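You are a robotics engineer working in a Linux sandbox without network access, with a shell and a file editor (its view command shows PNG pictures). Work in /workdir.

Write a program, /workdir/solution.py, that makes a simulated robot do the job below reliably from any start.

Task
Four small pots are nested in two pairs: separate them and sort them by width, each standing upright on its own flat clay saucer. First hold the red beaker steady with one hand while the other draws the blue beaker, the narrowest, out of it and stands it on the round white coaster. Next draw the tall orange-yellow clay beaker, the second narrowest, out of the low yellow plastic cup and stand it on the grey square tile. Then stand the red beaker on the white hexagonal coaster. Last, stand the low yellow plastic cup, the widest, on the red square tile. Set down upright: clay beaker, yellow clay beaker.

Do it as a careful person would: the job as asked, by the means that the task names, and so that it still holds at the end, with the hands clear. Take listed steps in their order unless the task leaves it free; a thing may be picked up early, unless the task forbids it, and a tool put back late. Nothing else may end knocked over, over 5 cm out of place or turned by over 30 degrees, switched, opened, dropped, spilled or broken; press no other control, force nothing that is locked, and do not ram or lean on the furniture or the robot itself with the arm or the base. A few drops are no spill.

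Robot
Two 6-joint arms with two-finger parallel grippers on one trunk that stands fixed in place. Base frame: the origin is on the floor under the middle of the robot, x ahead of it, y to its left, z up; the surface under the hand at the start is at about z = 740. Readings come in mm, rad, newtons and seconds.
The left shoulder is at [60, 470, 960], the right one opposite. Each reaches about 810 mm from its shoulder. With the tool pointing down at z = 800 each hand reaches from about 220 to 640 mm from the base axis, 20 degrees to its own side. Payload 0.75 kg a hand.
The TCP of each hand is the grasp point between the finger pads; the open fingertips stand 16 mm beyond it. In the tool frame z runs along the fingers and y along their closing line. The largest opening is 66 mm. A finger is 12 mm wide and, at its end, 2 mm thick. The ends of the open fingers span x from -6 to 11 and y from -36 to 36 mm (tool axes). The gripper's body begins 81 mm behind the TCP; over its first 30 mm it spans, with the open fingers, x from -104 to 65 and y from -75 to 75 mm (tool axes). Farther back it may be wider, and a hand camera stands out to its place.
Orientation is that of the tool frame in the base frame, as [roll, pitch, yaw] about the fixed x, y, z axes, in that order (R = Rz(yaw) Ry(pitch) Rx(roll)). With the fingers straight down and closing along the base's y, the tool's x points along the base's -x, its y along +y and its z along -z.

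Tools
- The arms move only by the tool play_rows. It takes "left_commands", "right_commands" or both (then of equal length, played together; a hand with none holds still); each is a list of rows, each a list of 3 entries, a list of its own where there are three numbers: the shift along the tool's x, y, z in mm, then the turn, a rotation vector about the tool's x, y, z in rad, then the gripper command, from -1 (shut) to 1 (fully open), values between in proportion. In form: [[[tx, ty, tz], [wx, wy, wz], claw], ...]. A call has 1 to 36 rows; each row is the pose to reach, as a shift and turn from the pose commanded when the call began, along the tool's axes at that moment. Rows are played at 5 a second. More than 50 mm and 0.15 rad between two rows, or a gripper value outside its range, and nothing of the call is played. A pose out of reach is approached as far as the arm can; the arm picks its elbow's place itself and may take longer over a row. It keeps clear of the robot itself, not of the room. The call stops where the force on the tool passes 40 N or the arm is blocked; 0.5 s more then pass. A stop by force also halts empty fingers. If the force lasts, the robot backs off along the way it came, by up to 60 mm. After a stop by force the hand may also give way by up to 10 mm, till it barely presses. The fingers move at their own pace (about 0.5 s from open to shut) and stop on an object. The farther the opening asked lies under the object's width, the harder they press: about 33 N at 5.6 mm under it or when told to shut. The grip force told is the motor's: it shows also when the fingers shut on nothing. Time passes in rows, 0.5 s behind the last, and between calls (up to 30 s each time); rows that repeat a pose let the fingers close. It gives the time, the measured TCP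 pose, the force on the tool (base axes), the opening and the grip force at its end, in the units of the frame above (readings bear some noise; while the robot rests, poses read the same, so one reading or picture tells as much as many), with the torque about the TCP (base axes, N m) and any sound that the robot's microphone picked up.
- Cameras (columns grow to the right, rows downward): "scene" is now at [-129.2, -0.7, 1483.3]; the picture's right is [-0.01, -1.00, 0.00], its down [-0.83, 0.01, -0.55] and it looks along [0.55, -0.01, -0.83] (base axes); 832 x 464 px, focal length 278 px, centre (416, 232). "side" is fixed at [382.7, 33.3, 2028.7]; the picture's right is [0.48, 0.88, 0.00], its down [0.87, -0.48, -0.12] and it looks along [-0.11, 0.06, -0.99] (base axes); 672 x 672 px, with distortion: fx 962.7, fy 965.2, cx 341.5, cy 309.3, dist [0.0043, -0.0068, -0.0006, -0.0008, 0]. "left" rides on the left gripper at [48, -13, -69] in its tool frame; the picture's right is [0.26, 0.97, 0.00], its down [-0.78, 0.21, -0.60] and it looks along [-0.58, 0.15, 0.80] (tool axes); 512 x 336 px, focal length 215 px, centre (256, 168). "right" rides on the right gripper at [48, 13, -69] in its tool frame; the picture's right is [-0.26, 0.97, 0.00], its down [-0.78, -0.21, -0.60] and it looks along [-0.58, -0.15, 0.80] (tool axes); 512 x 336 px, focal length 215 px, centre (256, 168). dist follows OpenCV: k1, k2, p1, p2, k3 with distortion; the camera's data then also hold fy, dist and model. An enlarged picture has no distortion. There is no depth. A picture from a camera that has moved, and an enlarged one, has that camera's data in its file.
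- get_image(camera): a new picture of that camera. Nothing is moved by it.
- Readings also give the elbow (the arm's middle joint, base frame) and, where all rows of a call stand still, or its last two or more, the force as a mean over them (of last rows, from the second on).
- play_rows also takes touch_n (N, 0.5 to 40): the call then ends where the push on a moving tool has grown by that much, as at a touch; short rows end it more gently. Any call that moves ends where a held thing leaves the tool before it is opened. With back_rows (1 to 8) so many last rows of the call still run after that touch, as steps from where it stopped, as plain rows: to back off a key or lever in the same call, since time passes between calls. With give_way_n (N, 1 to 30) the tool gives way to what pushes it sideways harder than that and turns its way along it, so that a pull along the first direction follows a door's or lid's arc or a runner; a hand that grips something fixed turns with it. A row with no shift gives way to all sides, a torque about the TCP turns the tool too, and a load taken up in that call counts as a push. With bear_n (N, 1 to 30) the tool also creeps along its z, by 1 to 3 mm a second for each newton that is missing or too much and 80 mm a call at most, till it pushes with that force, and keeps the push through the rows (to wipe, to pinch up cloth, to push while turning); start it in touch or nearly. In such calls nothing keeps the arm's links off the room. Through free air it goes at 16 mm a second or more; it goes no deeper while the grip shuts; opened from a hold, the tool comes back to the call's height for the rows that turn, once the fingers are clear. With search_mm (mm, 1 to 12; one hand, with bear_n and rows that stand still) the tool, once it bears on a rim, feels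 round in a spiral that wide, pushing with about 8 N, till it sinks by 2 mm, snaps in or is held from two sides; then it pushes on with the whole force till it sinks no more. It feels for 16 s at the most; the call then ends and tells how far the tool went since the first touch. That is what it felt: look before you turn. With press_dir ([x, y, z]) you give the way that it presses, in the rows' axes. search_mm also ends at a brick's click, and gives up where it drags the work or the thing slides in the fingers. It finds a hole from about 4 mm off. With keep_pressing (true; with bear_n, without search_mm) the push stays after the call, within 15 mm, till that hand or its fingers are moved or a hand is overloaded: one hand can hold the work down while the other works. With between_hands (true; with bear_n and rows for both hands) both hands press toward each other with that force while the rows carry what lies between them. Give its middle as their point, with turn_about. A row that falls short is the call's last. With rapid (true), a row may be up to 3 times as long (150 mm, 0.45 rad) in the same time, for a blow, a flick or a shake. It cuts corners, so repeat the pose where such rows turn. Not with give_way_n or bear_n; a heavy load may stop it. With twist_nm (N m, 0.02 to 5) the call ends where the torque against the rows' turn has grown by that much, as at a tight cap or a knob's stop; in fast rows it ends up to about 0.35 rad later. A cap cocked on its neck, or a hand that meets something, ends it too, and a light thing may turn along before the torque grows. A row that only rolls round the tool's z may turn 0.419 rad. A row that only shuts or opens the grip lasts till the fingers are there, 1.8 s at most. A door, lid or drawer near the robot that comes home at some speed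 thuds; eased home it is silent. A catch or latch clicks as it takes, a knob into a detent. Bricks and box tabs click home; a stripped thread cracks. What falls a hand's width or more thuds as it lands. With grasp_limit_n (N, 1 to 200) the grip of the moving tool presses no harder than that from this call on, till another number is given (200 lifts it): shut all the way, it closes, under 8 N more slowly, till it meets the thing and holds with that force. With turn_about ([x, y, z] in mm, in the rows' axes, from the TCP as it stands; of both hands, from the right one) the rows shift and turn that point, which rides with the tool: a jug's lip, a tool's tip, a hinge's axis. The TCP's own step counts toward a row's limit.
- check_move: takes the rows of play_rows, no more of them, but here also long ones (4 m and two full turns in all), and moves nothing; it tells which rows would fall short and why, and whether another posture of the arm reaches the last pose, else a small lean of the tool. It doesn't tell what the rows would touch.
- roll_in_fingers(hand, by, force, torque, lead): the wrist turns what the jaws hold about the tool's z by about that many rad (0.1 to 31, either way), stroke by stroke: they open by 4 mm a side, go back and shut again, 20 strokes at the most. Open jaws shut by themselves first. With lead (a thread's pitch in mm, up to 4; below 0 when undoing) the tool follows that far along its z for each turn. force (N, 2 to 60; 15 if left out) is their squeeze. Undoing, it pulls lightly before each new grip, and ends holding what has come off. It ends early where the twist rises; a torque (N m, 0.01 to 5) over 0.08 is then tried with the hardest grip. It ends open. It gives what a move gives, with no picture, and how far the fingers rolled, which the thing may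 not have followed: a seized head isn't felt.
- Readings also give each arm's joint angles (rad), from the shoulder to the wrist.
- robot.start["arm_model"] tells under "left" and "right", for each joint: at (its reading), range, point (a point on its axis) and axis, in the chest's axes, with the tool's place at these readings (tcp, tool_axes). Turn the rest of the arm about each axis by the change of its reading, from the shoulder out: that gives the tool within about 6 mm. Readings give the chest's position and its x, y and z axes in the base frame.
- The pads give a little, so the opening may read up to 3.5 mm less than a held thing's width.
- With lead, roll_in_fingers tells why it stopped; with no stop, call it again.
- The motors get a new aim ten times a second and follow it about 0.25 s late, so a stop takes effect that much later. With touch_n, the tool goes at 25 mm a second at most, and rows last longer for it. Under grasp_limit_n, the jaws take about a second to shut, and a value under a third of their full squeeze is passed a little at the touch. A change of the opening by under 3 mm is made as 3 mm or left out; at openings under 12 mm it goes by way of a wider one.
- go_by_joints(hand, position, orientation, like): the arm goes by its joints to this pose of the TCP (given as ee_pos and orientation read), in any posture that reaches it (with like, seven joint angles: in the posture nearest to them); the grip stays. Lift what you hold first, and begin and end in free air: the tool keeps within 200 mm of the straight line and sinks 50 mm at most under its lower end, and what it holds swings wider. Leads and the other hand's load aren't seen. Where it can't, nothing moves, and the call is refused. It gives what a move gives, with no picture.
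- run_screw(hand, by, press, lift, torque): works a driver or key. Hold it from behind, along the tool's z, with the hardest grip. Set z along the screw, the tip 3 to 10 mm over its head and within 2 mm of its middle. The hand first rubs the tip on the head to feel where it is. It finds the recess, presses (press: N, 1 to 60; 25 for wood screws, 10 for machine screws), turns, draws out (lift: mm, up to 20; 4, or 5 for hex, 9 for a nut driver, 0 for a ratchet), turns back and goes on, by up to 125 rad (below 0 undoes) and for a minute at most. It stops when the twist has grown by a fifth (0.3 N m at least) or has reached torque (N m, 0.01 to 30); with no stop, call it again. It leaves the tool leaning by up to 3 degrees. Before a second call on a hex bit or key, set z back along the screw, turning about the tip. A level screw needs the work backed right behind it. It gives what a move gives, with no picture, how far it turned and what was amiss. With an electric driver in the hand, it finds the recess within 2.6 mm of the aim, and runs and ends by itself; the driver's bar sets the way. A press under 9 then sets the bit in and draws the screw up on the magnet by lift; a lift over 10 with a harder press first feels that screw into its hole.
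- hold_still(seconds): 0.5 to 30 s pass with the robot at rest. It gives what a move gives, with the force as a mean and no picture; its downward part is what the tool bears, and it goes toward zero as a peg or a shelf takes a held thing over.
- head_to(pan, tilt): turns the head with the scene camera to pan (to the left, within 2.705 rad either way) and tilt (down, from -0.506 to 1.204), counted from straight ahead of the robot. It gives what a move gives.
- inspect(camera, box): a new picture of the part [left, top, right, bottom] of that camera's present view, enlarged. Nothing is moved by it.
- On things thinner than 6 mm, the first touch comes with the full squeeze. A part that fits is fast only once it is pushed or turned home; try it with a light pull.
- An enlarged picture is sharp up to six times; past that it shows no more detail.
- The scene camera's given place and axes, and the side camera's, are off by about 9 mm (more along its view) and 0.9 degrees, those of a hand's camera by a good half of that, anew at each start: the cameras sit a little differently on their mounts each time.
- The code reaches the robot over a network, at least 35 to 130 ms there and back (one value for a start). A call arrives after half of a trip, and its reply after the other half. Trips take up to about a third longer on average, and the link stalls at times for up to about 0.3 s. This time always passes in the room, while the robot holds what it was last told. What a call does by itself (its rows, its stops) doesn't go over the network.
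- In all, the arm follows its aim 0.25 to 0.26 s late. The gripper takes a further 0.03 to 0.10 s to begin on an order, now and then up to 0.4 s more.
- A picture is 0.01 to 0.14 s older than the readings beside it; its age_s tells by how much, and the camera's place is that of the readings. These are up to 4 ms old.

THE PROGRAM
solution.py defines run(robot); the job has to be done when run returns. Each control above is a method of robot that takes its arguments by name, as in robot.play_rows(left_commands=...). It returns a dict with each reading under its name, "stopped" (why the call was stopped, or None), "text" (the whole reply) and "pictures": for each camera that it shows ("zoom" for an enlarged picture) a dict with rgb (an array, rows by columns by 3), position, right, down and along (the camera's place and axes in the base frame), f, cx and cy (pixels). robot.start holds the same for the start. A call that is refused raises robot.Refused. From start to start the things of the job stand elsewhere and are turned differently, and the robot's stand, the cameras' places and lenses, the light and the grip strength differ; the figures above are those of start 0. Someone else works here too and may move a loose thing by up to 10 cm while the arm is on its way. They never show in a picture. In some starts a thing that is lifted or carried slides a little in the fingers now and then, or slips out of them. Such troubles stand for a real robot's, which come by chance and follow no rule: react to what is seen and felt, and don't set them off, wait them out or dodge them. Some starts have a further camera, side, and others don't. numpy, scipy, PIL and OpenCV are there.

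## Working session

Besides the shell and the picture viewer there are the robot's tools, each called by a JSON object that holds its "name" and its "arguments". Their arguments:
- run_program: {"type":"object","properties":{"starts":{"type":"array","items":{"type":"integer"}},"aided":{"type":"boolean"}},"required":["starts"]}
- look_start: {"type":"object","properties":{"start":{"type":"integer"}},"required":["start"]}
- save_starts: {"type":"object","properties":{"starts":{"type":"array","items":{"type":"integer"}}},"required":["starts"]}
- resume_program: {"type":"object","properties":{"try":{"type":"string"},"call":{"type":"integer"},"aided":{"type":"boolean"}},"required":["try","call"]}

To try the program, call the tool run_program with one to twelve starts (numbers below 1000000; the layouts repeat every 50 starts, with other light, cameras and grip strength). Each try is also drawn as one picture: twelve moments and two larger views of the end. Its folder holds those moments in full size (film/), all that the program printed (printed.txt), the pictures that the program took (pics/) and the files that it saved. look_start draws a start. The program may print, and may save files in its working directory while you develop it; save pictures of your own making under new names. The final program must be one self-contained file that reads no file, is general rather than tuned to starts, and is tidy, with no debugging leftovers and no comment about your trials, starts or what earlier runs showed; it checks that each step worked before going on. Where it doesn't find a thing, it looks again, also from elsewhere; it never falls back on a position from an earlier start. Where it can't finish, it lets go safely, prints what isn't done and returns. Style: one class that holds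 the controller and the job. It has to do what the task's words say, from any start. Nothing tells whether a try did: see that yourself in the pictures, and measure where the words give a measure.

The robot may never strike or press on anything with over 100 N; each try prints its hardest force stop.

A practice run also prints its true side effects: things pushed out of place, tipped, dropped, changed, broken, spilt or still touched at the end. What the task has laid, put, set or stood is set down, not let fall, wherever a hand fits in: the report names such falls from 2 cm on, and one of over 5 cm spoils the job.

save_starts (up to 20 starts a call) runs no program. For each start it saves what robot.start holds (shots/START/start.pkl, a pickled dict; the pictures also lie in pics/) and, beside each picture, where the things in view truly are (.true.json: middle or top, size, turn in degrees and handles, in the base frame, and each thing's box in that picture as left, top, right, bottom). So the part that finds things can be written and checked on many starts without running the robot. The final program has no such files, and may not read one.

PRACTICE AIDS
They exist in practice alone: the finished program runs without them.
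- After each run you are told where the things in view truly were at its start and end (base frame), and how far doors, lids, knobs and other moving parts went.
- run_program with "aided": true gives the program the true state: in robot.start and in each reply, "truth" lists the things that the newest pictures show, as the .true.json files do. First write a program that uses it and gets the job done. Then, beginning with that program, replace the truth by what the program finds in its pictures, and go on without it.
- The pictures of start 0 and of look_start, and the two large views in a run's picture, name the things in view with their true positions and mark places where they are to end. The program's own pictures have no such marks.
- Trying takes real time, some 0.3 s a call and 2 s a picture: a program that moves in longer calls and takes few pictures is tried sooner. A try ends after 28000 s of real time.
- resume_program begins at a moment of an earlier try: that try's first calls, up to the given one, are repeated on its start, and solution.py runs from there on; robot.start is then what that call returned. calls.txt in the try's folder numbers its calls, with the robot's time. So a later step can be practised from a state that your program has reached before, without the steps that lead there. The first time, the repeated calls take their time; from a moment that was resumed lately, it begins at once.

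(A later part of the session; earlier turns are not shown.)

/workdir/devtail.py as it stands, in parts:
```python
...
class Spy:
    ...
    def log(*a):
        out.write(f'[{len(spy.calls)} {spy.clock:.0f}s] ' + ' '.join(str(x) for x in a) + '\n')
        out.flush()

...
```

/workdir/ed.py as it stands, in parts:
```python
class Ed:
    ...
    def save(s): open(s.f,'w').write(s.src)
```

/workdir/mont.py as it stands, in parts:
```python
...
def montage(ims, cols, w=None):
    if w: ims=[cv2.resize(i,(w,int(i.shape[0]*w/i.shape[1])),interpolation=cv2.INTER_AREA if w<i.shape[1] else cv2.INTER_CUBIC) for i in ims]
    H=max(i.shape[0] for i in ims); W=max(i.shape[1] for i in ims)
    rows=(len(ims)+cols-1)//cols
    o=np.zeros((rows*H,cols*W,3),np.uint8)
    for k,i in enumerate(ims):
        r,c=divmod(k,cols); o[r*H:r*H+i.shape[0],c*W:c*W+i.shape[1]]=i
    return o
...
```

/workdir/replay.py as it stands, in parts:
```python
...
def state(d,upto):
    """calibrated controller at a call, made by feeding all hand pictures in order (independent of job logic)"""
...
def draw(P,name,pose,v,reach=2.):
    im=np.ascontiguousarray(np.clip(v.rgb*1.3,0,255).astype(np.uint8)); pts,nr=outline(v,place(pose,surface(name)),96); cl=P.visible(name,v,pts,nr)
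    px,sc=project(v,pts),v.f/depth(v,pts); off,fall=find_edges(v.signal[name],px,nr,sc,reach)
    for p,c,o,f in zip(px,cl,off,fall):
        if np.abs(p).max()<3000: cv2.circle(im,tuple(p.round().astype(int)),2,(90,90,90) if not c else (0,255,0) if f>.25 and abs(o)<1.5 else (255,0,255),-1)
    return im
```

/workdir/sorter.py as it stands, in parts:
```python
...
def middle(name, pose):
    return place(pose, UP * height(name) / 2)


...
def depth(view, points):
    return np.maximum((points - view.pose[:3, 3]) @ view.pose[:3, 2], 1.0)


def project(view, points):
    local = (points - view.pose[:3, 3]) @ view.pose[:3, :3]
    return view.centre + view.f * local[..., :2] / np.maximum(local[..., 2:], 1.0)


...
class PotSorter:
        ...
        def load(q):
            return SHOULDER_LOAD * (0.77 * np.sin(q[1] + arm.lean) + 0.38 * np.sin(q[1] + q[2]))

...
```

{"name": "run_program", "arguments": {"starts": [106,115,220,183,213,128,264,269,289,224,274,168], "aided": true}}

```text
start 106: the program ran to its end; ended at 335 s after 231 calls; force stops 0; side effects: none; picture: runs/023_start106/film.png
truly, at the start (base frame, mm): red clay beaker middle [369.0, 190.0, 767.0], turned -90.0 degrees; blue clay beaker middle [370.0, 189.0, 781.0], turned -90.0 degrees; round clay coaster middle [402.0, 291.0, 743.0], turned -76.0 degrees; yellow clay beaker middle [370.0, -10.0, 775.0], turned -90.0 degrees; damp clay tile middle [353.0, -94.0, 743.0], turned -86.0 degrees; hexagonal clay coaster middle [517.0, 160.0, 743.0], turned -90.0 degrees; yellow slip cup middle [370.0, -10.0, 756.0], turned -90.0 degrees; red clay ornament middle [387.0, 109.0, 743.0], turned -98.0 degrees; dry clay vase middle [605.0, 30.0, 780.0], turned -90.0 degrees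; wheel speed dial middle [645.0, 330.0, 794.0], turned to 0.0 degrees (shut 0.0, open 120.0)
truly, at the end (base frame, mm): red clay beaker middle [517.0, 160.0, 773.0], turned -99.0 degrees; blue clay beaker middle [401.0, 290.0, 782.0], turned -80.0 degrees; round clay coaster middle [402.0, 291.0, 743.0], turned -76.0 degrees; yellow clay beaker middle [354.0, -93.0, 778.0], turned -100.0 degrees; damp clay tile middle [353.0, -94.0, 743.0], turned -86.0 degrees; hexagonal clay coaster middle [517.0, 160.0, 743.0], turned -90.0 degrees; yellow slip cup middle [388.0, 107.0, 763.0], turned -90.0 degrees; red clay ornament middle [387.0, 109.0, 743.0], turned -98.0 degrees; kitchen scale tare button middle [584.0, 485.0, 759.0], slid to -0.0 (shut 0.0, open 2.0); wheel speed dial middle [645.0, 330.0, 794.0], turned to 0.0 degrees (shut 0.0, open 120.0); sanding sponge middle [642.0, -578.0, 753.0]; lump of soft clay middle [620.0, -216.0, 766.0]; kitchen scale middle [670.0, 540.0, 749.0], turned -90.0 degrees; canvas board middle [645.0, -220.0, 746.0], turned -90.0 degrees
truly, parts that move: wheel speed dial turns from 0 (shut) to 120 (open) degrees: 0 at the start, 0 to 0 on the way, 0 at the end; kitchen scale tare button slides from 0 (shut) to 2 (open) mm: -0 at the start, -0 to -0 on the way, -0 at the end; wheel head turns from 0 (shut) to 180 (open) degrees: 0 at the start, 0 to 0 on the way, 0 at the end; top drawer slides from 0 (shut) to 304 (open) mm: 0 at the start, 0 to 0 on the way, 0 at the end

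start 115: the program ran to its end; ended at 328 s after 237 calls; force stops 0; side effects: none; picture: runs/023_start115/film.png
truly, at the start (base frame, mm): red clay beaker middle [369.0, 190.0, 767.0], turned -90.0 degrees; blue clay beaker middle [370.0, 189.0, 781.0], turned -90.0 degrees; round clay coaster middle [410.0, 342.0, 743.0], turned 157.0 degrees; yellow clay beaker middle [370.0, -10.0, 775.0], turned -90.0 degrees; damp clay tile middle [462.0, -158.0, 743.0], turned -104.0 degrees; hexagonal clay coaster middle [500.0, 139.0, 743.0], turned 141.0 degrees; yellow slip cup middle [370.0, -10.0, 756.0], turned -90.0 degrees; red clay ornament middle [515.0, -13.0, 743.0], turned -84.0 degrees; dry clay vase middle [605.0, 30.0, 780.0], turned -90.0 degrees; wheel speed dial middle [645.0, 330.0, 794.0], turned to 0.0 degrees (shut 0.0, open 120.0); ware board middle [645.0, 105.0, 744.0], turned -90.0 degrees; damp clay cup middle [690.0, 185.0, 774.0], turned -90.0 degrees; lump of soft clay middle [620.0, -216.0, 766.0]; damp clay bowl middle [692.0, 100.0, 762.0], turned -90.0 degrees; kitchen scale tare button middle [584.0, 485.0, 759.0], slid to -0.0 (shut 0.0, open 2.0); wheel head middle [750.0, 330.0, 838.0], turned to 0.0 degrees (shut 0.0, open 180.0)
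truly, at the end (base frame, mm): red clay beaker middle [497.0, 139.0, 773.0], turned -79.0 degrees; blue clay beaker middle [411.0, 340.0, 782.0], turned -79.0 degrees; round clay coaster middle [410.0, 342.0, 743.0], turned 157.0 degrees; yellow clay beaker middle [463.0, -157.0, 778.0], turned -102.0 degrees; damp clay tile middle [462.0, -158.0, 743.0], turned -104.0 degrees; hexagonal clay coaster middle [500.0, 139.0, 743.0], turned 141.0 degrees; yellow slip cup middle [519.0, -11.0, 763.0], turned -100.0 degrees; red clay ornament middle [515.0, -13.0, 743.0], turned -84.0 degrees; kitchen scale tare button middle [584.0, 485.0, 759.0], slid to -0.0 (shut 0.0, open 2.0); wheel speed dial middle [645.0, 330.0, 794.0], turned to 0.0 degrees (shut 0.0, open 120.0); sanding sponge middle [642.0, -578.0, 753.0]; lump of soft clay middle [620.0, -216.0, 766.0]; kitchen scale middle [670.0, 540.0, 749.0], turned -90.0 degrees; canvas board middle [645.0, -220.0, 746.0], turned -90.0 degrees
truly, parts that move: wheel speed dial turns from 0 (shut) to 120 (open) degrees: 0 at the start, 0 to 0 on the way, 0 at the end; kitchen scale tare button slides from 0 (shut) to 2 (open) mm: -0 at the start, -0 to -0 on the way, -0 at the end; wheel head turns from 0 (shut) to 180 (open) degrees: 0 at the start, 0 to 0 on the way, 0 at the end; top drawer slides from 0 (shut) to 304 (open) mm: 0 at the start, 0 to 0 on the way, 0 at the end

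start 220: the program ran to its end; ended at 314 s after 230 calls; force stops 0; side effects: none; picture: runs/023_start220/film.png
truly, at the start (base frame, mm): red clay beaker middle [319.0, 140.0, 767.0], turned -90.0 degrees; blue clay beaker middle [320.0, 139.0, 781.0], turned -90.0 degrees; round clay coaster middle [471.0, 233.0, 743.0], turned -98.0 degrees; yellow clay beaker middle [320.0, -60.0, 775.0], turned -90.0 degrees; damp clay tile middle [369.0, -152.0, 743.0], turned 61.0 degrees; hexagonal clay coaster middle [414.0, 69.0, 743.0], turned -2.0 degrees; yellow slip cup middle [320.0, -60.0, 756.0], turned -90.0 degrees; red clay ornament middle [409.0, -21.0, 743.0], turned -47.0 degrees; wheel speed dial middle [595.0, 280.0, 794.0], turned to 0.0 degrees (shut 0.0, open 120.0); wheel head middle [700.0, 280.0, 838.0], turned to 0.0 degrees (shut 0.0, open 180.0); damp clay cup middle [640.0, 135.0, 774.0], turned -90.0 degrees; dry clay vase middle [555.0, -20.0, 780.0], turned -90.0 degrees; mini pottery wheel middle [670.0, 280.0, 787.0], turned -90.0 degrees; ware board middle [595.0, 55.0, 744.0], turned -90.0 degrees; lump of soft clay middle [570.0, -266.0, 766.0]; damp clay bowl middle [642.0, 50.0, 762.0], turned -90.0 degrees
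truly, at the end (base frame, mm): red clay beaker middle [413.0, 70.0, 773.0], turned -72.0 degrees; blue clay beaker middle [468.0, 232.0, 782.0], turned -70.0 degrees; round clay coaster middle [471.0, 233.0, 743.0], turned -98.0 degrees; yellow clay beaker middle [368.0, -152.0, 778.0], turned -101.0 degrees; damp clay tile middle [369.0, -152.0, 743.0], turned 61.0 degrees; hexagonal clay coaster middle [414.0, 69.0, 743.0], turned -2.0 degrees; yellow slip cup middle [410.0, -22.0, 763.0], turned -80.0 degrees; red clay ornament middle [409.0, -21.0, 743.0], turned -47.0 degrees; kitchen scale tare button middle [534.0, 435.0, 759.0], slid to -0.0 (shut 0.0, open 2.0); lump of soft clay middle [570.0, -266.0, 766.0]; wheel speed dial middle [595.0, 280.0, 794.0], turned to 0.0 degrees (shut 0.0, open 120.0); kitchen scale middle [620.0, 490.0, 749.0], turned -90.0 degrees; canvas board middle [595.0, -270.0, 746.0], turned -90.0 degrees; sanding sponge middle [592.0, -628.0, 753.0]; clay roller middle [655.0, -270.0, 765.0], turned -90.0 degrees; wheel head middle [700.0, 280.0, 838.0], turned to 0.0 degrees (shut 0.0, open 180.0)
truly, parts that move: wheel speed dial turns from 0 (shut) to 120 (open) degrees: 0 at the start, 0 to 0 on the way, 0 at the end; wheel head turns from 0 (shut) to 180 (open) degrees: 0 at the start, 0 to 0 on the way, 0 at the end; kitchen scale tare button slides from 0 (shut) to 2 (open) mm: -0 at the start, -0 to -0 on the way, -0 at the end; top drawer slides from 0 (shut) to 304 (open) mm: 0 at the start, 0 to 0 on the way, 0 at the end

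start 183: the program ran to its end; ended at 401 s after 288 calls; force stops 0; side effects: none; picture: runs/023_start183/film.png
truly, at the start (base frame, mm): red clay beaker middle [319.0, 140.0, 767.0], turned -90.0 degrees; blue clay beaker middle [320.0, 139.0, 781.0], turned -90.0 degrees; round clay coaster middle [485.0, 242.0, 743.0], turned -53.0 degrees; yellow clay beaker middle [320.0, -60.0, 775.0], turned -90.0 degrees; damp clay tile middle [449.0, -263.0, 743.0], turned -124.0 degrees; hexagonal clay coaster middle [448.0, 82.0, 743.0], turned 86.0 degrees; yellow slip cup middle [320.0, -60.0, 756.0], turned -90.0 degrees; red clay ornament middle [379.0, -148.0, 743.0], turned 131.0 degrees; wheel speed dial middle [595.0, 280.0, 794.0], turned to 0.0 degrees (shut 0.0, open 120.0); dry clay vase middle [555.0, -20.0, 780.0], turned -90.0 degrees; damp clay cup middle [640.0, 135.0, 774.0], turned -90.0 degrees; ware board middle [595.0, 55.0, 744.0], turned -90.0 degrees; damp clay bowl middle [642.0, 50.0, 762.0], turned -90.0 degrees; wheel head middle [700.0, 280.0, 838.0], turned to 0.0 degrees (shut 0.0, open 180.0); mini pottery wheel middle [670.0, 280.0, 787.0], turned -90.0 degrees; kitchen scale tare button middle [534.0, 435.0, 759.0], slid to -0.0 (shut 0.0, open 2.0)
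truly, at the end (base frame, mm): red clay beaker middle [446.0, 83.0, 773.0], turned -101.0 degrees; blue clay beaker middle [485.0, 241.0, 782.0], turned -71.0 degrees; round clay coaster middle [485.0, 242.0, 743.0], turned -53.0 degrees; yellow clay beaker middle [448.0, -263.0, 778.0], turned -99.0 degrees; damp clay tile middle [449.0, -263.0, 743.0], turned -124.0 degrees; hexagonal clay coaster middle [448.0, 82.0, 743.0], turned 86.0 degrees; yellow slip cup middle [378.0, -148.0, 763.0], turned -89.0 degrees; red clay ornament middle [379.0, -148.0, 743.0], turned 131.0 degrees; kitchen scale tare button middle [534.0, 435.0, 759.0], slid to -0.0 (shut 0.0, open 2.0); wheel speed dial middle [595.0, 280.0, 794.0], turned to 0.0 degrees (shut 0.0, open 120.0); lump of soft clay middle [570.0, -266.0, 766.0]; kitchen scale middle [620.0, 490.0, 749.0], turned -90.0 degrees; canvas board middle [595.0, -270.0, 746.0], turned -90.0 degrees; sanding sponge middle [592.0, -628.0, 753.0]; wheel head middle [700.0, 280.0, 838.0], turned to 0.0 degrees (shut 0.0, open 180.0); clay roller middle [655.0, -270.0, 765.0], turned -90.0 degrees
truly, parts that move: wheel speed dial turns from 0 (shut) to 120 (open) degrees: 0 at the start, 0 to 0 on the way, 0 at the end; wheel head turns from 0 (shut) to 180 (open) degrees: 0 at the start, 0 to 0 on the way, 0 at the end; kitchen scale tare button slides from 0 (shut) to 2 (open) mm: -0 at the start, -0 to -0 on the way, -0 at the end; top drawer slides from 0 (shut) to 304 (open) mm: 0 at the start, 0 to 0 on the way, 0 at the end
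the yellow plastic cup is no longer where it was
pped: stopped in row 10 (right hand): the held thing left the tool; the commanded pose is now the measured one

start 213: the program ran to its end; ended at 322 s after 227 calls; force stops 0; side effects: none; picture: runs/023_start213/film.png
truly, at the start (base frame, mm): red clay beaker middle [369.0, 190.0, 767.0], turned -90.0 degrees; blue clay beaker middle [370.0, 189.0, 781.0], turned -90.0 degrees; round clay coaster middle [541.0, 376.0, 743.0], turned 84.0 degrees; yellow clay beaker middle [370.0, -10.0, 775.0], turned -90.0 degrees; damp clay tile middle [367.0, -164.0, 743.0], turned -69.0 degrees; hexagonal clay coaster middle [514.0, 137.0, 743.0], turned -94.0 degrees; yellow slip cup middle [370.0, -10.0, 756.0], turned -90.0 degrees; red clay ornament middle [462.0, 10.0, 743.0], turned -159.0 degrees; dry clay vase middle [605.0, 30.0, 780.0], turned -90.0 degrees; wheel speed dial middle [645.0, 330.0, 794.0], turned to 0.0 degrees (shut 0.0, open 120.0); lump of soft clay middle [620.0, -216.0, 766.0]; ware board middle [645.0, 105.0, 744.0], turned -90.0 degrees; canvas board middle [645.0, -220.0, 746.0], turned -90.0 degrees; unpainted clay star middle [698.0, 24.0, 752.0], turned -90.0 degrees; damp clay cup middle [690.0, 185.0, 774.0], turned -90.0 degrees; wheel head middle [750.0, 330.0, 838.0], turned to 0.0 degrees (shut 0.0, open 180.0)
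truly, at the end (base frame, mm): red clay beaker middle [511.0, 136.0, 773.0], turned -90.0 degrees; blue clay beaker middle [541.0, 376.0, 782.0], turned -10.0 degrees; round clay coaster middle [541.0, 376.0, 743.0], turned 84.0 degrees; yellow clay beaker middle [370.0, -159.0, 778.0], turned -105.0 degrees; damp clay tile middle [367.0, -164.0, 743.0], turned -69.0 degrees; hexagonal clay coaster middle [514.0, 137.0, 743.0], turned -94.0 degrees; yellow slip cup middle [463.0, 11.0, 763.0], turned -119.0 degrees; red clay ornament middle [462.0, 10.0, 743.0], turned -159.0 degrees; kitchen scale tare button middle [584.0, 485.0, 759.0], slid to -0.0 (shut 0.0, open 2.0); wheel speed dial middle [645.0, 330.0, 794.0], turned to 0.0 degrees (shut 0.0, open 120.0); sanding sponge middle [642.0, -578.0, 753.0]; lump of soft clay middle [620.0, -216.0, 766.0]; kitchen scale middle [670.0, 540.0, 749.0], turned -90.0 degrees; canvas board middle [645.0, -220.0, 746.0], turned -90.0 degrees
truly, parts that move: wheel speed dial turns from 0 (shut) to 120 (open) degrees: 0 at the start, 0 to 0 on the way, 0 at the end; wheel head turns from 0 (shut) to 180 (open) degrees: 0 at the start, 0 to 0 on the way, 0 at the end; kitchen scale tare button slides from 0 (shut) to 2 (open) mm: -0 at the start, -0 to -0 on the way, -0 at the end; top drawer slides from 0 (shut) to 304 (open) mm: 0 at the start, 0 to 0 on the way, 0 at the end

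start 128: the program ran to its end; ended at 332 s after 243 calls; force stops 0; side effects: none; picture: runs/023_start128/film.png
truly, at the start (base frame, mm): red clay beaker middle [319.0, 140.0, 767.0], turned -90.0 degrees; blue clay beaker middle [320.0, 140.0, 781.0], turned -90.0 degrees; round clay coaster middle [332.0, 265.0, 743.0], turned 100.0 degrees; yellow clay beaker middle [320.0, -60.0, 775.0], turned -90.0 degrees; damp clay tile middle [472.0, -107.0, 743.0], turned -93.0 degrees; hexagonal clay coaster middle [418.0, 155.0, 743.0], turned 17.0 degrees; yellow slip cup middle [320.0, -60.0, 756.0], turned -90.0 degrees; red clay ornament middle [465.0, -13.0, 743.0], turned 165.0 degrees; dry clay vase middle [555.0, -20.0, 780.0], turned -90.0 degrees; wheel speed dial middle [595.0, 280.0, 794.0], turned to 0.0 degrees (shut 0.0, open 120.0); damp clay cup middle [640.0, 135.0, 774.0], turned -90.0 degrees; ware board middle [595.0, 55.0, 744.0], turned -90.0 degrees; lump of soft clay middle [570.0, -265.0, 766.0]; kitchen scale tare button middle [534.0, 435.0, 759.0], slid to -0.0 (shut 0.0, open 2.0); unpainted clay star middle [648.0, -26.0, 752.0], turned -90.0 degrees; wheel head middle [700.0, 280.0, 838.0], turned to 0.0 degrees (shut 0.0, open 180.0)
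truly, at the end (base frame, mm): red clay beaker middle [416.0, 155.0, 773.0], turned -91.0 degrees; blue clay beaker middle [329.0, 265.0, 782.0], turned -111.0 degrees; round clay coaster middle [332.0, 265.0, 743.0], turned 100.0 degrees; yellow clay beaker middle [470.0, -107.0, 778.0], turned -90.0 degrees; damp clay tile middle [472.0, -107.0, 743.0], turned -93.0 degrees; hexagonal clay coaster middle [418.0, 155.0, 743.0], turned 17.0 degrees; yellow slip cup middle [467.0, -15.0, 763.0], turned -80.0 degrees; red clay ornament middle [465.0, -13.0, 743.0], turned 165.0 degrees; kitchen scale tare button middle [534.0, 435.0, 759.0], slid to -0.0 (shut 0.0, open 2.0); wheel speed dial middle [595.0, 280.0, 794.0], turned to 0.0 degrees (shut 0.0, open 120.0); lump of soft clay middle [570.0, -265.0, 766.0]; kitchen scale middle [620.0, 490.0, 749.0], turned -90.0 degrees; canvas board middle [595.0, -270.0, 746.0], turned -90.0 degrees; sanding sponge middle [593.0, -627.0, 753.0]; wheel head middle [700.0, 280.0, 838.0], turned to 0.0 degrees (shut 0.0, open 180.0); mini pottery wheel middle [670.0, 280.0, 787.0], turned -90.0 degrees
truly, parts that move: wheel speed dial turns from 0 (shut) to 120 (open) degrees: 0 at the start, 0 to 0 on the way, 0 at the end; kitchen scale tare button slides from 0 (shut) to 2 (open) mm: -0 at the start, -0 to -0 on the way, -0 at the end; wheel head turns from 0 (shut) to 180 (open) degrees: 0 at the start, 0 to 0 on the way, 0 at the end; top drawer slides from 0 (shut) to 304 (open) mm: 0 at the start, 0 to 0 on the way, 0 at the end

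start 264: the program ran to its end; ended at 403 s after 265 calls; force stops 0; side effects: none; picture: runs/023_start264/film.png
truly, at the start (base frame, mm): red clay beaker middle [319.0, 90.0, 767.0], turned -90.0 degrees; blue clay beaker middle [320.0, 90.0, 781.0], turned -90.0 degrees; round clay coaster middle [467.0, 270.0, 743.0], turned -95.0 degrees; yellow clay beaker middle [320.0, -110.0, 775.0], turned -90.0 degrees; damp clay tile middle [415.0, -297.0, 743.0], turned 56.0 degrees; hexagonal clay coaster middle [459.0, 29.0, 743.0], turned 165.0 degrees; yellow slip cup middle [320.0, -110.0, 756.0], turned -90.0 degrees; red clay ornament middle [467.0, -116.0, 743.0], turned -164.0 degrees; dry clay vase middle [555.0, -70.0, 780.0], turned -90.0 degrees; lump of soft clay middle [570.0, -315.0, 766.0]; ware board middle [595.0, 5.0, 744.0], turned -90.0 degrees
truly, at the end (base frame, mm): red clay beaker middle [458.0, 29.0, 773.0], turned -90.0 degrees; blue clay beaker middle [467.0, 270.0, 782.0], turned -69.0 degrees; round clay coaster middle [467.0, 270.0, 743.0], turned -95.0 degrees; yellow clay beaker middle [416.0, -296.0, 778.0], turned -120.0 degrees; damp clay tile middle [415.0, -297.0, 743.0], turned 56.0 degrees; hexagonal clay coaster middle [459.0, 29.0, 743.0], turned 165.0 degrees; yellow slip cup middle [468.0, -116.0, 763.0], turned -91.0 degrees; red clay ornament middle [467.0, -116.0, 743.0], turned -164.0 degrees; kitchen scale tare button middle [534.0, 385.0, 759.0], slid to -0.0 (shut 0.0, open 2.0); lump of soft clay middle [570.0, -315.0, 766.0]; canvas board middle [595.0, -320.0, 746.0], turned -90.0 degrees; kitchen scale middle [620.0, 440.0, 749.0], turned -90.0 degrees; wheel speed dial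 middle [595.0, 230.0, 794.0], turned to 0.0 degrees (shut 0.0, open 120.0); clay roller middle [655.0, -320.0, 765.0], turned -90.0 degrees; sanding sponge middle [593.0, -677.0, 753.0]
truly, parts that move: kitchen scale tare button slides from 0 (shut) to 2 (open) mm: -0 at the start, -0 to -0 on the way, -0 at the end; wheel speed dial turns from 0 (shut) to 120 (open) degrees: 0 at the start, 0 to 0 on the way, 0 at the end; wheel head turns from 0 (shut) to 180 (open) degrees: 0 at the start, 0 to 0 on the way, 0 at the end
the yellow plastic cup is no longer where it was

start 269: the program ran to its end; ended at 327 s after 226 calls; force stops 0; side effects: none; picture: runs/023_start269/film.png
truly, at the start (base frame, mm): red clay beaker middle [319.0, 190.0, 767.0], turned -90.0 degrees; blue clay beaker middle [320.0, 189.0, 781.0], turned -90.0 degrees; round clay coaster middle [307.0, 284.0, 743.0], turned 52.0 degrees; yellow clay beaker middle [320.0, -10.0, 775.0], turned -90.0 degrees; damp clay tile middle [344.0, -167.0, 743.0], turned 30.0 degrees; hexagonal clay coaster middle [416.0, 91.0, 743.0], turned -57.0 degrees; yellow slip cup middle [320.0, -10.0, 756.0], turned -90.0 degrees; red clay ornament middle [299.0, 93.0, 743.0], turned -97.0 degrees; dry clay vase middle [555.0, 30.0, 780.0], turned -90.0 degrees; wheel speed dial middle [595.0, 330.0, 794.0], turned to 0.0 degrees (shut 0.0, open 120.0); lump of soft clay middle [570.0, -216.0, 766.0]; ware board middle [595.0, 105.0, 744.0], turned -90.0 degrees; unpainted clay star middle [648.0, 24.0, 752.0], turned -90.0 degrees; damp clay bowl middle [642.0, 100.0, 762.0], turned -90.0 degrees; canvas board middle [595.0, -220.0, 746.0], turned -90.0 degrees; wheel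 head middle [700.0, 330.0, 838.0], turned to 0.0 degrees (shut 0.0, open 180.0)
truly, at the end (base frame, mm): red clay beaker middle [416.0, 91.0, 773.0], turned -120.0 degrees; blue clay beaker middle [309.0, 284.0, 782.0], turned -100.0 degrees; round clay coaster middle [307.0, 284.0, 743.0], turned 52.0 degrees; yellow clay beaker middle [343.0, -166.0, 778.0], turned -106.0 degrees; damp clay tile middle [344.0, -167.0, 743.0], turned 30.0 degrees; hexagonal clay coaster middle [416.0, 91.0, 743.0], turned -57.0 degrees; yellow slip cup middle [300.0, 95.0, 763.0], turned -110.0 degrees; red clay ornament middle [299.0, 93.0, 743.0], turned -97.0 degrees; kitchen scale tare button middle [534.0, 485.0, 759.0], slid to -0.0 (shut 0.0, open 2.0); wheel speed dial middle [595.0, 330.0, 794.0], turned to 0.0 degrees (shut 0.0, open 120.0); sanding sponge middle [592.0, -578.0, 753.0]; kitchen scale middle [620.0, 540.0, 749.0], turned -90.0 degrees; lump of soft clay middle [570.0, -216.0, 766.0]; wheel head middle [700.0, 330.0, 838.0], turned to 0.0 degrees (shut 0.0, open 180.0); mini pottery wheel middle [670.0, 330.0, 787.0], turned -90.0 degrees; canvas board middle [595.0, -220.0, 746.0], turned -90.0 degrees
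truly, parts that move: wheel speed dial turns from 0 (shut) to 120 (open) degrees: 0 at the start, 0 to 0 on the way, 0 at the end; wheel head turns from 0 (shut) to 180 (open) degrees: 0 at the start, 0 to 0 on the way, 0 at the end; kitchen scale tare button slides from 0 (shut) to 2 (open) mm: -0 at the start, -0 to -0 on the way, -0 at the end; top drawer slides from 0 (shut) to 304 (open) mm: 0 at the start, 0 to 0 on the way, 0 at the end

start 289: the program ran to its end; ended at 330 s after 236 calls; force stops 0; side effects: none; picture: runs/023_start289/film.png
truly, at the start (base frame, mm): red clay beaker middle [369.0, 90.0, 767.0], turned -90.0 degrees; blue clay beaker middle [370.0, 89.0, 781.0], turned -90.0 degrees; round clay coaster middle [369.0, 190.0, 743.0], turned 85.0 degrees; yellow clay beaker middle [370.0, -110.0, 775.0], turned -90.0 degrees; damp clay tile middle [390.0, -255.0, 743.0], turned 29.0 degrees; hexagonal clay coaster middle [504.0, 17.0, 743.0], turned 66.0 degrees; yellow slip cup middle [370.0, -110.0, 756.0], turned -90.0 degrees; red clay ornament middle [489.0, -131.0, 743.0], turned -128.0 degrees; dry clay vase middle [605.0, -70.0, 780.0], turned -90.0 degrees; lump of soft clay middle [620.0, -316.0, 766.0]; canvas board middle [645.0, -320.0, 746.0], turned -90.0 degrees
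truly, at the end (base frame, mm): red clay beaker middle [501.0, 18.0, 773.0], turned -120.0 degrees; blue clay beaker middle [371.0, 190.0, 782.0], turned -120.0 degrees; round clay coaster middle [369.0, 190.0, 743.0], turned 85.0 degrees; yellow clay beaker middle [391.0, -253.0, 778.0], turned -101.0 degrees; damp clay tile middle [390.0, -255.0, 743.0], turned 29.0 degrees; hexagonal clay coaster middle [504.0, 17.0, 743.0], turned 66.0 degrees; yellow slip cup middle [493.0, -129.0, 763.0], turned -81.0 degrees; red clay ornament middle [489.0, -131.0, 743.0], turned -128.0 degrees; kitchen scale tare button middle [584.0, 385.0, 759.0], slid to -0.0 (shut 0.0, open 2.0); lump of soft clay middle [620.0, -316.0, 766.0]; canvas board middle [645.0, -320.0, 746.0], turned -90.0 degrees; kitchen scale middle [670.0, 440.0, 749.0], turned -90.0 degrees; wheel speed dial middle [645.0, 230.0, 794.0], turned to 0.0 degrees (shut 0.0, open 120.0)
truly, parts that move: wheel speed dial turns from 0 (shut) to 120 (open) degrees: 0 at the start, 0 to 0 on the way, 0 at the end; kitchen scale tare button slides from 0 (shut) to 2 (open) mm: -0 at the start, -0 to -0 on the way, -0 at the end; wheel head turns from 0 (shut) to 180 (open) degrees: 0 at the start, 0 to 0 on the way, 0 at the end; top drawer slides from 0 (shut) to 304 (open) mm: 0 at the start, 0 to 0 on the way, 0 at the end

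start 224: the program ran to its end; ended at 338 s after 240 calls; force stops 0; side effects: none; picture: runs/023_start224/film.png
truly, at the start (base frame, mm): red clay beaker middle [319.0, 90.0, 767.0], turned -90.0 degrees; blue clay beaker middle [320.0, 89.0, 781.0], turned -90.0 degrees; round clay coaster middle [313.0, 193.0, 743.0], turned 3.0 degrees; yellow clay beaker middle [320.0, -110.0, 775.0], turned -90.0 degrees; damp clay tile middle [448.0, -276.0, 743.0], turned -59.0 degrees; hexagonal clay coaster middle [443.0, -50.0, 743.0], turned 105.0 degrees; yellow slip cup middle [320.0, -110.0, 756.0], turned -90.0 degrees; red clay ornament middle [321.0, -16.0, 743.0], turned -115.0 degrees; dry clay vase middle [555.0, -70.0, 780.0], turned -90.0 degrees; lump of soft clay middle [570.0, -316.0, 766.0]; ware board middle [595.0, 5.0, 744.0], turned -90.0 degrees; unpainted clay star middle [648.0, -76.0, 752.0], turned -90.0 degrees; canvas board middle [595.0, -320.0, 746.0], turned -90.0 degrees; damp clay bowl middle [642.0, 0.0, 762.0], turned -90.0 degrees; wheel speed dial middle [595.0, 230.0, 794.0], turned to 0.0 degrees (shut 0.0, open 120.0); damp clay cup middle [640.0, 85.0, 774.0], turned -90.0 degrees
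truly, at the end (base frame, mm): red clay beaker middle [444.0, -50.0, 773.0], turned -110.0 degrees; blue clay beaker middle [313.0, 193.0, 782.0], turned -111.0 degrees; round clay coaster middle [313.0, 193.0, 743.0], turned 4.0 degrees; yellow clay beaker middle [447.0, -276.0, 778.0], turned -100.0 degrees; damp clay tile middle [448.0, -276.0, 743.0], turned -59.0 degrees; hexagonal clay coaster middle [443.0, -50.0, 743.0], turned 105.0 degrees; yellow slip cup middle [320.0, -16.0, 763.0], turned -80.0 degrees; red clay ornament middle [321.0, -16.0, 743.0], turned -115.0 degrees; kitchen scale tare button middle [534.0, 385.0, 759.0], slid to -0.0 (shut 0.0, open 2.0); lump of soft clay middle [570.0, -316.0, 766.0]; canvas board middle [595.0, -320.0, 746.0], turned -90.0 degrees; kitchen scale middle [620.0, 440.0, 749.0], turned -90.0 degrees; wheel speed dial middle [595.0, 230.0, 794.0], turned to 0.0 degrees (shut 0.0, open 120.0); clay roller middle [655.0, -320.0, 765.0], turned -90.0 degrees; sanding sponge middle [592.0, -678.0, 753.0]; wheel head middle [700.0, 230.0, 838.0], turned to 0.0 degrees (shut 0.0, open 180.0)
truly, parts that move: wheel speed dial turns from 0 (shut) to 120 (open) degrees: 0 at the start, 0 to 0 on the way, 0 at the end; kitchen scale tare button slides from 0 (shut) to 2 (open) mm: -0 at the start, -0 to -0 on the way, -0 at the end; wheel head turns from 0 (shut) to 180 (open) degrees: 0 at the start, 0 to 0 on the way, 0 at the end

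start 274: the program ran to its end; ended at 311 s after 227 calls; force stops 0; side effects: none; picture: runs/023_start274/film.png
truly, at the start (base frame, mm): red clay beaker middle [319.0, 90.0, 767.0], turned -90.0 degrees; blue clay beaker middle [320.0, 89.0, 781.0], turned -90.0 degrees; round clay coaster middle [313.0, 193.0, 743.0], turned 3.0 degrees; yellow clay beaker middle [320.0, -110.0, 775.0], turned -90.0 degrees; damp clay tile middle [448.0, -276.0, 743.0], turned -59.0 degrees; hexagonal clay coaster middle [443.0, -50.0, 743.0], turned 105.0 degrees; yellow slip cup middle [320.0, -110.0, 756.0], turned -90.0 degrees; red clay ornament middle [321.0, -16.0, 743.0], turned -115.0 degrees; wheel speed dial middle [595.0, 230.0, 794.0], turned to 0.0 degrees (shut 0.0, open 120.0); dry clay vase middle [555.0, -70.0, 780.0], turned -90.0 degrees; ware board middle [595.0, 5.0, 744.0], turned -90.0 degrees; damp clay cup middle [640.0, 85.0, 774.0], turned -90.0 degrees; damp clay bowl middle [642.0, 0.0, 762.0], turned -90.0 degrees; wheel head middle [700.0, 230.0, 838.0], turned to 0.0 degrees (shut 0.0, open 180.0); mini pottery wheel middle [670.0, 230.0, 787.0], turned -90.0 degrees; lump of soft clay middle [570.0, -316.0, 766.0]
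truly, at the end (base frame, mm): red clay beaker middle [443.0, -48.0, 773.0], turned -110.0 degrees; blue clay beaker middle [313.0, 193.0, 782.0], turned -110.0 degrees; round clay coaster middle [313.0, 193.0, 743.0], turned 3.0 degrees; yellow clay beaker middle [448.0, -275.0, 778.0], turned -100.0 degrees; damp clay tile middle [448.0, -276.0, 743.0], turned -59.0 degrees; hexagonal clay coaster middle [443.0, -50.0, 743.0], turned 105.0 degrees; yellow slip cup middle [320.0, -17.0, 763.0], turned -79.0 degrees; red clay ornament middle [321.0, -16.0, 743.0], turned -115.0 degrees; kitchen scale tare button middle [534.0, 385.0, 759.0], slid to -0.0 (shut 0.0, open 2.0); lump of soft clay middle [570.0, -316.0, 766.0]; canvas board middle [595.0, -320.0, 746.0], turned -90.0 degrees; kitchen scale middle [620.0, 440.0, 749.0], turned -90.0 degrees; wheel speed dial middle [595.0, 230.0, 794.0], turned to 0.0 degrees (shut 0.0, open 120.0); clay roller middle [655.0, -320.0, 765.0], turned -90.0 degrees; sanding sponge middle [592.0, -678.0, 753.0]; wheel head middle [700.0, 230.0, 838.0], turned to 0.0 degrees (shut 0.0, open 180.0)
truly, parts that move: wheel speed dial turns from 0 (shut) to 120 (open) degrees: 0 at the start, 0 to 0 on the way, 0 at the end; wheel head turns from 0 (shut) to 180 (open) degrees: 0 at the start, 0 to 0 on the way, 0 at the end; heat dial turns from 0 (shut) to 120 (open) degrees: 0 at the start, 0 to 0 on the way, 0 at the end; kitchen scale tare button slides from 0 (shut) to 2 (open) mm: -0 at the start, -0 to -0 on the way, -0 at the end; top drawer slides from 0 (shut) to 304 (open) mm: 0 at the start, 0 to 0 on the way, 0 at the end

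start 168: the program ran to its end; ended at 353 s after 243 calls; force stops 0; side effects: none; picture: runs/023_start168/film.png
truly, at the start (base frame, mm): red clay beaker middle [319.0, 190.0, 767.0], turned -90.0 degrees; blue clay beaker middle [320.0, 189.0, 781.0], turned -90.0 degrees; round clay coaster middle [438.0, 348.0, 743.0], turned -178.0 degrees; yellow clay beaker middle [320.0, -10.0, 775.0], turned -90.0 degrees; damp clay tile middle [411.0, -120.0, 743.0], turned 69.0 degrees; hexagonal clay coaster middle [466.0, 150.0, 743.0], turned -87.0 degrees; yellow slip cup middle [320.0, -10.0, 756.0], turned -90.0 degrees; red clay ornament middle [422.0, 18.0, 743.0], turned 10.0 degrees; wheel speed dial middle [595.0, 330.0, 794.0], turned to 0.0 degrees (shut 0.0, open 120.0); kitchen scale tare button middle [534.0, 485.0, 759.0], slid to -0.0 (shut 0.0, open 2.0); dry clay vase middle [555.0, 30.0, 780.0], turned -90.0 degrees; wheel head middle [700.0, 330.0, 838.0], turned to 0.0 degrees (shut 0.0, open 180.0); mini pottery wheel middle [670.0, 330.0, 787.0], turned -90.0 degrees; lump of soft clay middle [570.0, -216.0, 766.0]; damp clay cup middle [640.0, 185.0, 774.0], turned -90.0 degrees; kitchen scale middle [620.0, 540.0, 749.0], turned -90.0 degrees
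truly, at the end (base frame, mm): red clay beaker middle [463.0, 151.0, 773.0], turned -81.0 degrees; blue clay beaker middle [438.0, 348.0, 782.0], turned -56.0 degrees; round clay coaster middle [438.0, 348.0, 743.0], turned -178.0 degrees; yellow clay beaker middle [412.0, -120.0, 778.0], turned -100.0 degrees; damp clay tile middle [411.0, -120.0, 743.0], turned 69.0 degrees; hexagonal clay coaster middle [466.0, 150.0, 743.0], turned -87.0 degrees; yellow slip cup middle [425.0, 16.0, 763.0], turned -80.0 degrees; red clay ornament middle [422.0, 18.0, 743.0], turned 10.0 degrees; kitchen scale tare button middle [534.0, 485.0, 759.0], slid to -0.0 (shut 0.0, open 2.0); wheel speed dial middle [595.0, 330.0, 794.0], turned to 0.0 degrees (shut 0.0, open 120.0); sanding sponge middle [592.0, -578.0, 753.0]; lump of soft clay middle [570.0, -216.0, 766.0]; kitchen scale middle [620.0, 540.0, 749.0], turned -90.0 degrees; wheel head middle [700.0, 330.0, 838.0], turned to 0.0 degrees (shut 0.0, open 180.0); canvas board middle [595.0, -220.0, 746.0], turned -90.0 degrees; mini pottery wheel middle [670.0, 330.0, 787.0], turned -90.0 degrees
truly, parts that move: wheel speed dial turns from 0 (shut) to 120 (open) degrees: 0 at the start, 0 to 0 on the way, 0 at the end; kitchen scale tare button slides from 0 (shut) to 2 (open) mm: -0 at the start, -0 to -0 on the way, -0 at the end; wheel head turns from 0 (shut) to 180 (open) degrees: 0 at the start, 0 to 0 on the way, 0 at the end; top drawer slides from 0 (shut) to 304 (open) mm: 0 at the start, 0 to 0 on the way, 0 at the end
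```

```bash
cd /workdir; cp sorter.py sorter_023.py; python3 summ.py 023 | cut -c1-150; python3 summ.py 015 | grep -v "^ " | cut -c1-100; grep -v "move \|settle" runs/023_start213/log.txt | sed -n '/GRASP orange/,/SURVEY/p' | cut -c1-150
```

```text
023_start106 231 off 1 1 0 2 nomatch 3 sup [0.72 0.72] settle6 2
023_start115 237 off 2 1 3 4 nomatch 3 sup [0.73 0.74] settle6 0
023_start128 243 off 3 2 2 3 nomatch 6 sup [0.61 0.67] settle6 0
023_start168 243 off 0 1 3 4 nomatch 2 sup [0.77 0.8 ] settle6 1
023_start183 288 off 1 1 2 1 nomatch 3 sup [0.56 0.65] settle6 1
      149:STOP stopped in row 10 (right hand): the held thing left the tool; the comm
      [122 187s] PRINT the yellow plastic cup is no longer where it was
      [149 224s] PRINT the right arm was stopped: stopped in row 10 (right hand): the held thing left the tool; the commanded 
023_start213 227 off 0 6 3 1 nomatch 4 sup [0.7  0.71] settle6 0
023_start220 230 off 3 1 1 1 nomatch 1 sup [0.67 0.75] settle6 2
023_start224 240 off 0 1 1 1 nomatch 2 sup [0.87 0.88] settle6 2
023_start264 265 off 0 1 1 1 nomatch 1 sup [0.6  0.68] settle6 2
      [117 204s] PRINT the yellow plastic cup is no longer where it was
023_start269 226 off 2 1 0 2 nomatch 1 sup [0.69 0.71] settle6 1
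023_start274 227 off 0 1 2 1 nomatch 1 sup [0.67 0.7 ] settle6 0
023_start289 236 off 2 2 3 4 nomatch 1 sup [0.68 0.69] settle6 1
015_start100 259 off 1 1 1 1 nomatch 0 sup [0.55 0.58] settle6 1
015_start104 242 off 1 2 1 1 nomatch 4 sup [0.73 0.76] settle6 2
015_start105 259 off 0 2 2 2 nomatch 0 sup [0.75 0.78] settle6 1
015_start106 128 off 107 86 151 120 nomatch 42 sup [] settle6 0
015_start109 242 off 1 3 1 4 nomatch 5 sup [0.67 0.74] settle6 1
015_start110 234 off 1 1 2 2 nomatch 7 sup [0.7  0.78] settle6 1
015_start112 240 off 3 2 1 0 nomatch 1 sup [0.72 0.79] settle6 2
015_start114 258 off 1 1 2 2 nomatch 4 sup [0.69 0.76] settle6 2
015_start115 291 off 2 2 3 194 nomatch 4 sup [0.73 0.76] settle6 0
015_start117 235 off 1 1 1 4 nomatch 2 sup [0.69 0.75] settle6 1
015_start118 236 off 1 0 2 2 nomatch 3 sup [0.77 0.77] settle6 2
015_start119 231 off 0 1 3 2 nomatch 3 sup [0.71 0.71] settle6 0
[99 163s] GRASP orange
[101 171s]   view right True [-1.7 -0.8 -2.2]
[102 171s]   track yellow True shown 1.24 sup 0.88 err [-2.2  1.7  0.3] tilt 0.0/0
[102 171s]   track orange True shown 1.11 sup 0.90 err [-1.   1.3 -0.1] tilt 0.0/0
[105 175s]   view right True [-0.2  0.   1.2]
[106 175s]   track yellow True shown 1.28 sup 0.93 err [-2.1  1.4  0.3] tilt 0.0/0
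[106 175s]   track orange True shown 1.10 sup 0.89 err [-0.9  1.  -0.1] tilt 0.0/0
[114 186s]   view right True [-0.6 -1.   0.3]
[115 186s]   track yellow True shown 1.22 sup 0.80 err [-2.1  1.4  0.3] tilt 0.0/0
[115 186s]   track orange True shown 1.03 sup 0.70 err [-0.3  1.3 -0.1] tilt 0.0/0
[119 192s]   view right True [ 0.5 -0.6 -0.8]
[120 192s]   track yellow True shown 1.12 sup 0.81 err [-2.   1.6  0.3] tilt 0.0/0
[120 192s]   track orange True shown 0.81 sup 0.71 err [-0.4  2.1 -0.1] tilt 0.0/0
[121 194s]   fingers right 0 48.7 33.3
[121 194s] LIFT right orange
[122 194s]   view right False [0. 0. 0.]
[123 194s]   nudge [0.7 1.9 1. ]
[123 194s]     load orange shown 0.61 sup 0.90 err [-1.1  2.4  0.8] tilt 1.1/0 in hand [21.1  1.9 52.7] foot z 744.9
[125 197s]   view right True [-0.1 -1.5 -1.7]
[126 197s]     load orange shown 1.40 sup 0.95 err [-1.1  2.2 -2.2] tilt 3.2/0 in hand [19.7  1.4 54.3] foot z 788.0
[126 197s] SET_DOWN
[128 202s]   view right True [-2.3 -1.4 -0.3]
[129 202s]     load orange shown 1.44 sup 0.87 err [-1.2  1.5 -1.7] tilt 1.7/3 in hand [20.2  1.2 53.4] foot z 776.4
[129 202s]   track grey True shown 1.09 sup 0.95 err [-3.   1.3  0.5] tilt 0.0/0
[132 206s]   view right True [-0.9  0.  -0.5]
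[133 206s]     load orange shown 1.43 sup 0.85 err [-1.7  1.1 -1.8] tilt 0.1/3 in hand [20.2  1.2 53.7] foot z 756.3
[133 206s]   track grey True shown 1.17 sup 0.92 err [-3.   1.2  0.5] tilt 0.0/0
[135 208s]   view right True [0.4 0.5 0.3]
[136 208s]     load orange shown 1.32 sup 0.82 err [-1.9  0.6 -1.5] tilt 0.3/3 in hand [20.6  1.4 53.5] foot z 751.6
[136 208s]   track grey True shown 1.19 sup 0.92 err [-2.8  1.   0.5] tilt 0.0/0
[138 212s]   fingers right 66.0 65.9 0.1
[140 221s] SURVEY
```

```bash
cd /workdir && for d in 023_start183 023_start264 015_start100; do echo == $d; grep -B4 -A12 "PRINT the yellow" runs/$d/log.txt | grep -v "move\|settle\|round\|hexagon\|tile\|grey\|blue\| red" | cut -c1-130; done; echo; sed -n '/\[135 /,/\[144 /p' runs/023_start213/log.txt | cut -c1-130; python3 - <<'E'
import pickle
st,calls=pickle.load(open('runs/023_start213/log.pkl','rb'))
for k in range(133,142):
    r=calls[k][2]; print(k+1,calls[k][0],[(t['centre'],t.get('tilt')) for t in r.get('truth',[]) if t['name']=='yellow clay beaker'], r.get('right_ee_pos'), r.get('right_ft_force'))
E
```

```text
== 023_start183
[119 184s]   track orange True shown 0.99 sup 0.78 err [-0.7  2.1 -0.1] tilt 0.0/0
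[121 187s]   view right True [ 0.6  0.  -0.5]
[122 187s]   track yellow False shown 0.93 sup 0.54 err [-1.4  2.8  0.3] tilt 0.0/0
[122 187s] PRINT the yellow plastic cup is no longer where it was
[124 195s] SURVEY
[128 195s] update 
      orange [319. -58. 744.] err [-1.   2.  -0.1] tilt 0.0/0 
      yellow [319. -58. 740.] err [-1.4  2.5  0.3] tilt 0.0/0
== 023_start264
[114 201s]   track orange True shown 1.12 sup 0.91 err [1.  0.7 0.6] tilt 5.9/0
[116 204s]   view right True [ 0.  -0.6  0.1]
[117 204s]   track yellow False shown 0.84 sup 0.42 err [-4.2  2.4 11.8] tilt 90.0/0
[117 204s] PRINT the yellow plastic cup is no longer where it was
[118 209s] SURVEY
[122 209s] update 
      orange [ 314. -106.  748.] err [-1.4  1.9  3.2] tilt 9.4/0 
      yellow [ 322. -109.  740.] err [1.7 1.3 0.3] tilt 0.0/0
[122 209s] EXAMINE orange
== 015_start100
[120 196s]   view right True [ 0.7 -0.2  1.5]
[121 196s]   track yellow False shown 1.25 sup 0.53 err [-0.9  0.2  0.3] tilt 0.0/0
[121 196s] PRINT the yellow plastic cup is no longer where it was
[123 206s] SURVEY
[127 206s] update 
      orange [320. -10. 744.] err [-0.1 -0.2 -0.1] tilt 0.0/0 
      yellow [319. -10. 740.] err [-0.9 -0.   0.3] tilt 0.0/0

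[135 208s]   view right True [0.4 0.5 0.3]
[136 208s]     load orange shown 1.32 sup 0.82 err [-1.9  0.6 -1.5] tilt 0.3/3 in hand [20.6  1.4 53.5] foot z 751.6
[136 208s]   track grey True shown 1.19 sup 0.92 err [-2.8  1.   0.5] tilt 0.0/0
[137 211s]   move right [ 362. -162.  802.] off [1.1 2.6 1.9] 0.8 F [2.0, 1.5, -1.1]
[138 212s]   fingers right 66.0 65.9 0.1
[139 214s]   move right [ 363. -160.  849.] off [-1.8 -1.6 -3.3] 0.4 F [-3.2, -2.6, -3.0]
[140 221s]   move right [ 333. -429.  997.] off [ 2.3  0.9 -2.4] 0.7 F [-1.5, -0.5, -3.3]
[140 221s] SURVEY
[144 221s] update 
134 play_rows [([365.0, -164.0, 784.0], 3)] [363.0, -161.7, 809.2] [-3.1, -2.8, -1.7]
135 get_image [([366.0, -164.0, 784.0], 3)] None None
136 inspect [([366.0, -164.0, 784.0], 3)] None None
137 play_rows [([367.0, -161.0, 779.0], 3)] [364.9, -158.9, 805.1] [2.0, 1.5, -1.1]
138 play_rows [([370.0, -159.0, 778.0], 0)] [364.6, -159.3, 804.8] [4.7, 3.1, -1.1]
139 play_rows [([370.0, -159.0, 778.0], 0)] [362.1, -161.0, 846.3] [-3.2, -2.6, -3.0]
140 play_rows [([370.0, -159.0, 778.0], 0)] [335.8, -428.6, 994.1] [-1.5, -0.5, -3.3]
141 inspect [([370.0, -159.0, 778.0], 0)] None None
142 inspect [([370.0, -159.0, 778.0], 0)] None None
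```

```bash
cd /workdir && grep -n "yellow\|orange" runs/023_start264/log.txt | head -24 | cut -c1-130; cat > t33.py <<'E'
import sys; from replay import *
def crop(v,im,P,name,s=110):
    c=project(v,middle(name,P.poses[name])); half=int(s*v.f/depth(v,middle(name,P.poses[name]))/2)
    im=np.pad(im,((400,400),(400,400),(0,0))); c=(c+400).astype(int)
    return cv2.resize(im[c[1]-half:c[1]+half,c[0]-half:c[0]+half],(260,260),interpolation=cv2.INTER_NEAREST)
def sig(v): return (np.dstack([v.signal['orange'],v.signal['yellow'],v.hidden*0.6])*255).astype(np.uint8)
ims=[]
for a in sys.argv[1:]:
    d,k,w=a.split(':'); P=state(d,int(k))
    for v in ([P.bench,P.map] if w=='b' else P.views[-2:]):
        ims+=[crop(v,draw(P,'yellow',P.poses['yellow'],v),P,'orange'),crop(v,sig(v),P,'orange')]
save('v/a.png',montage(ims,4))
E
python3 t33.py 023_start183:122:v 015_start100:121:v 023_start264:100:b
```

```text
27:      yellow [ 294. -105.  771.] err [-10.3   1.2  14.9] tilt 90.0/0 
29:      orange [ 352. -116.  753.] err [14.4 -4.4  3.2] tilt 34.8/0 
105:      yellow [ 294. -102.  771.] err [-10.2   4.3  14.8] tilt 90.0/0 
107:      orange [ 352. -113.  753.] err [14.8 -1.2  3.2] tilt 34.9/0 
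112:[105 170s] EXAMINE orange
116:[111 194s] PLAN orange 1.3 right h114 t23 c0.5 > right h80 t20 c0.7 
117:[111 194s] GRASP orange
120:[114 201s]   track yellow True shown 0.59 sup 0.60 err [-4.3  2.7 13.3] tilt 90.0/0
121:[114 201s]   track orange True shown 1.12 sup 0.91 err [1.  0.7 0.6] tilt 5.9/0
124:[117 204s]   track yellow False shown 0.84 sup 0.42 err [-4.2  2.4 11.8] tilt 90.0/0
125:[117 204s] PRINT the yellow plastic cup is no longer where it was
131:      orange [ 314. -106.  748.] err [-1.4  1.9  3.2] tilt 9.4/0 
136:      yellow [ 322. -109.  740.] err [1.7 1.3 0.3] tilt 0.0/0
137:[122 209s] EXAMINE orange
141:[126 227s] PLAN orange 1.5 right h110 t20 c0.5 > right h80 t20 c0.7 
142:[126 227s] GRASP orange
145:[129 234s]   track yellow True shown 1.05 sup 0.86 err [1.7 0.9 0.3] tilt 0.0/0
146:[129 234s]   track orange True shown 1.12 sup 0.89 err [ 2.5 -0.3 -0.1] tilt 0.0/0
150:[133 238s]   track yellow True shown 1.17 sup 0.83 err [1.9 0.8 0.3] tilt 0.0/0
151:[133 238s]   track orange True shown 1.11 sup 0.80 err [ 2.6 -0.3 -0.1] tilt 0.0/0
155:[139 246s]   track yellow True shown 1.14 sup 0.68 err [1.8 0.8 0.3] tilt 0.0/0
156:[139 246s]   track orange True shown 1.04 sup 0.73 err [ 2.6 -0.4 -0.1] tilt 0.0/0
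159:[142 248s]   track yellow True shown 0.88 sup 0.79 err [1.9 1.2 0.3] tilt 0.0/0
160:[142 248s]   track orange True shown 0.86 sup 0.73 err [ 2.6  0.1 -0.1] tilt 0.0/0
```

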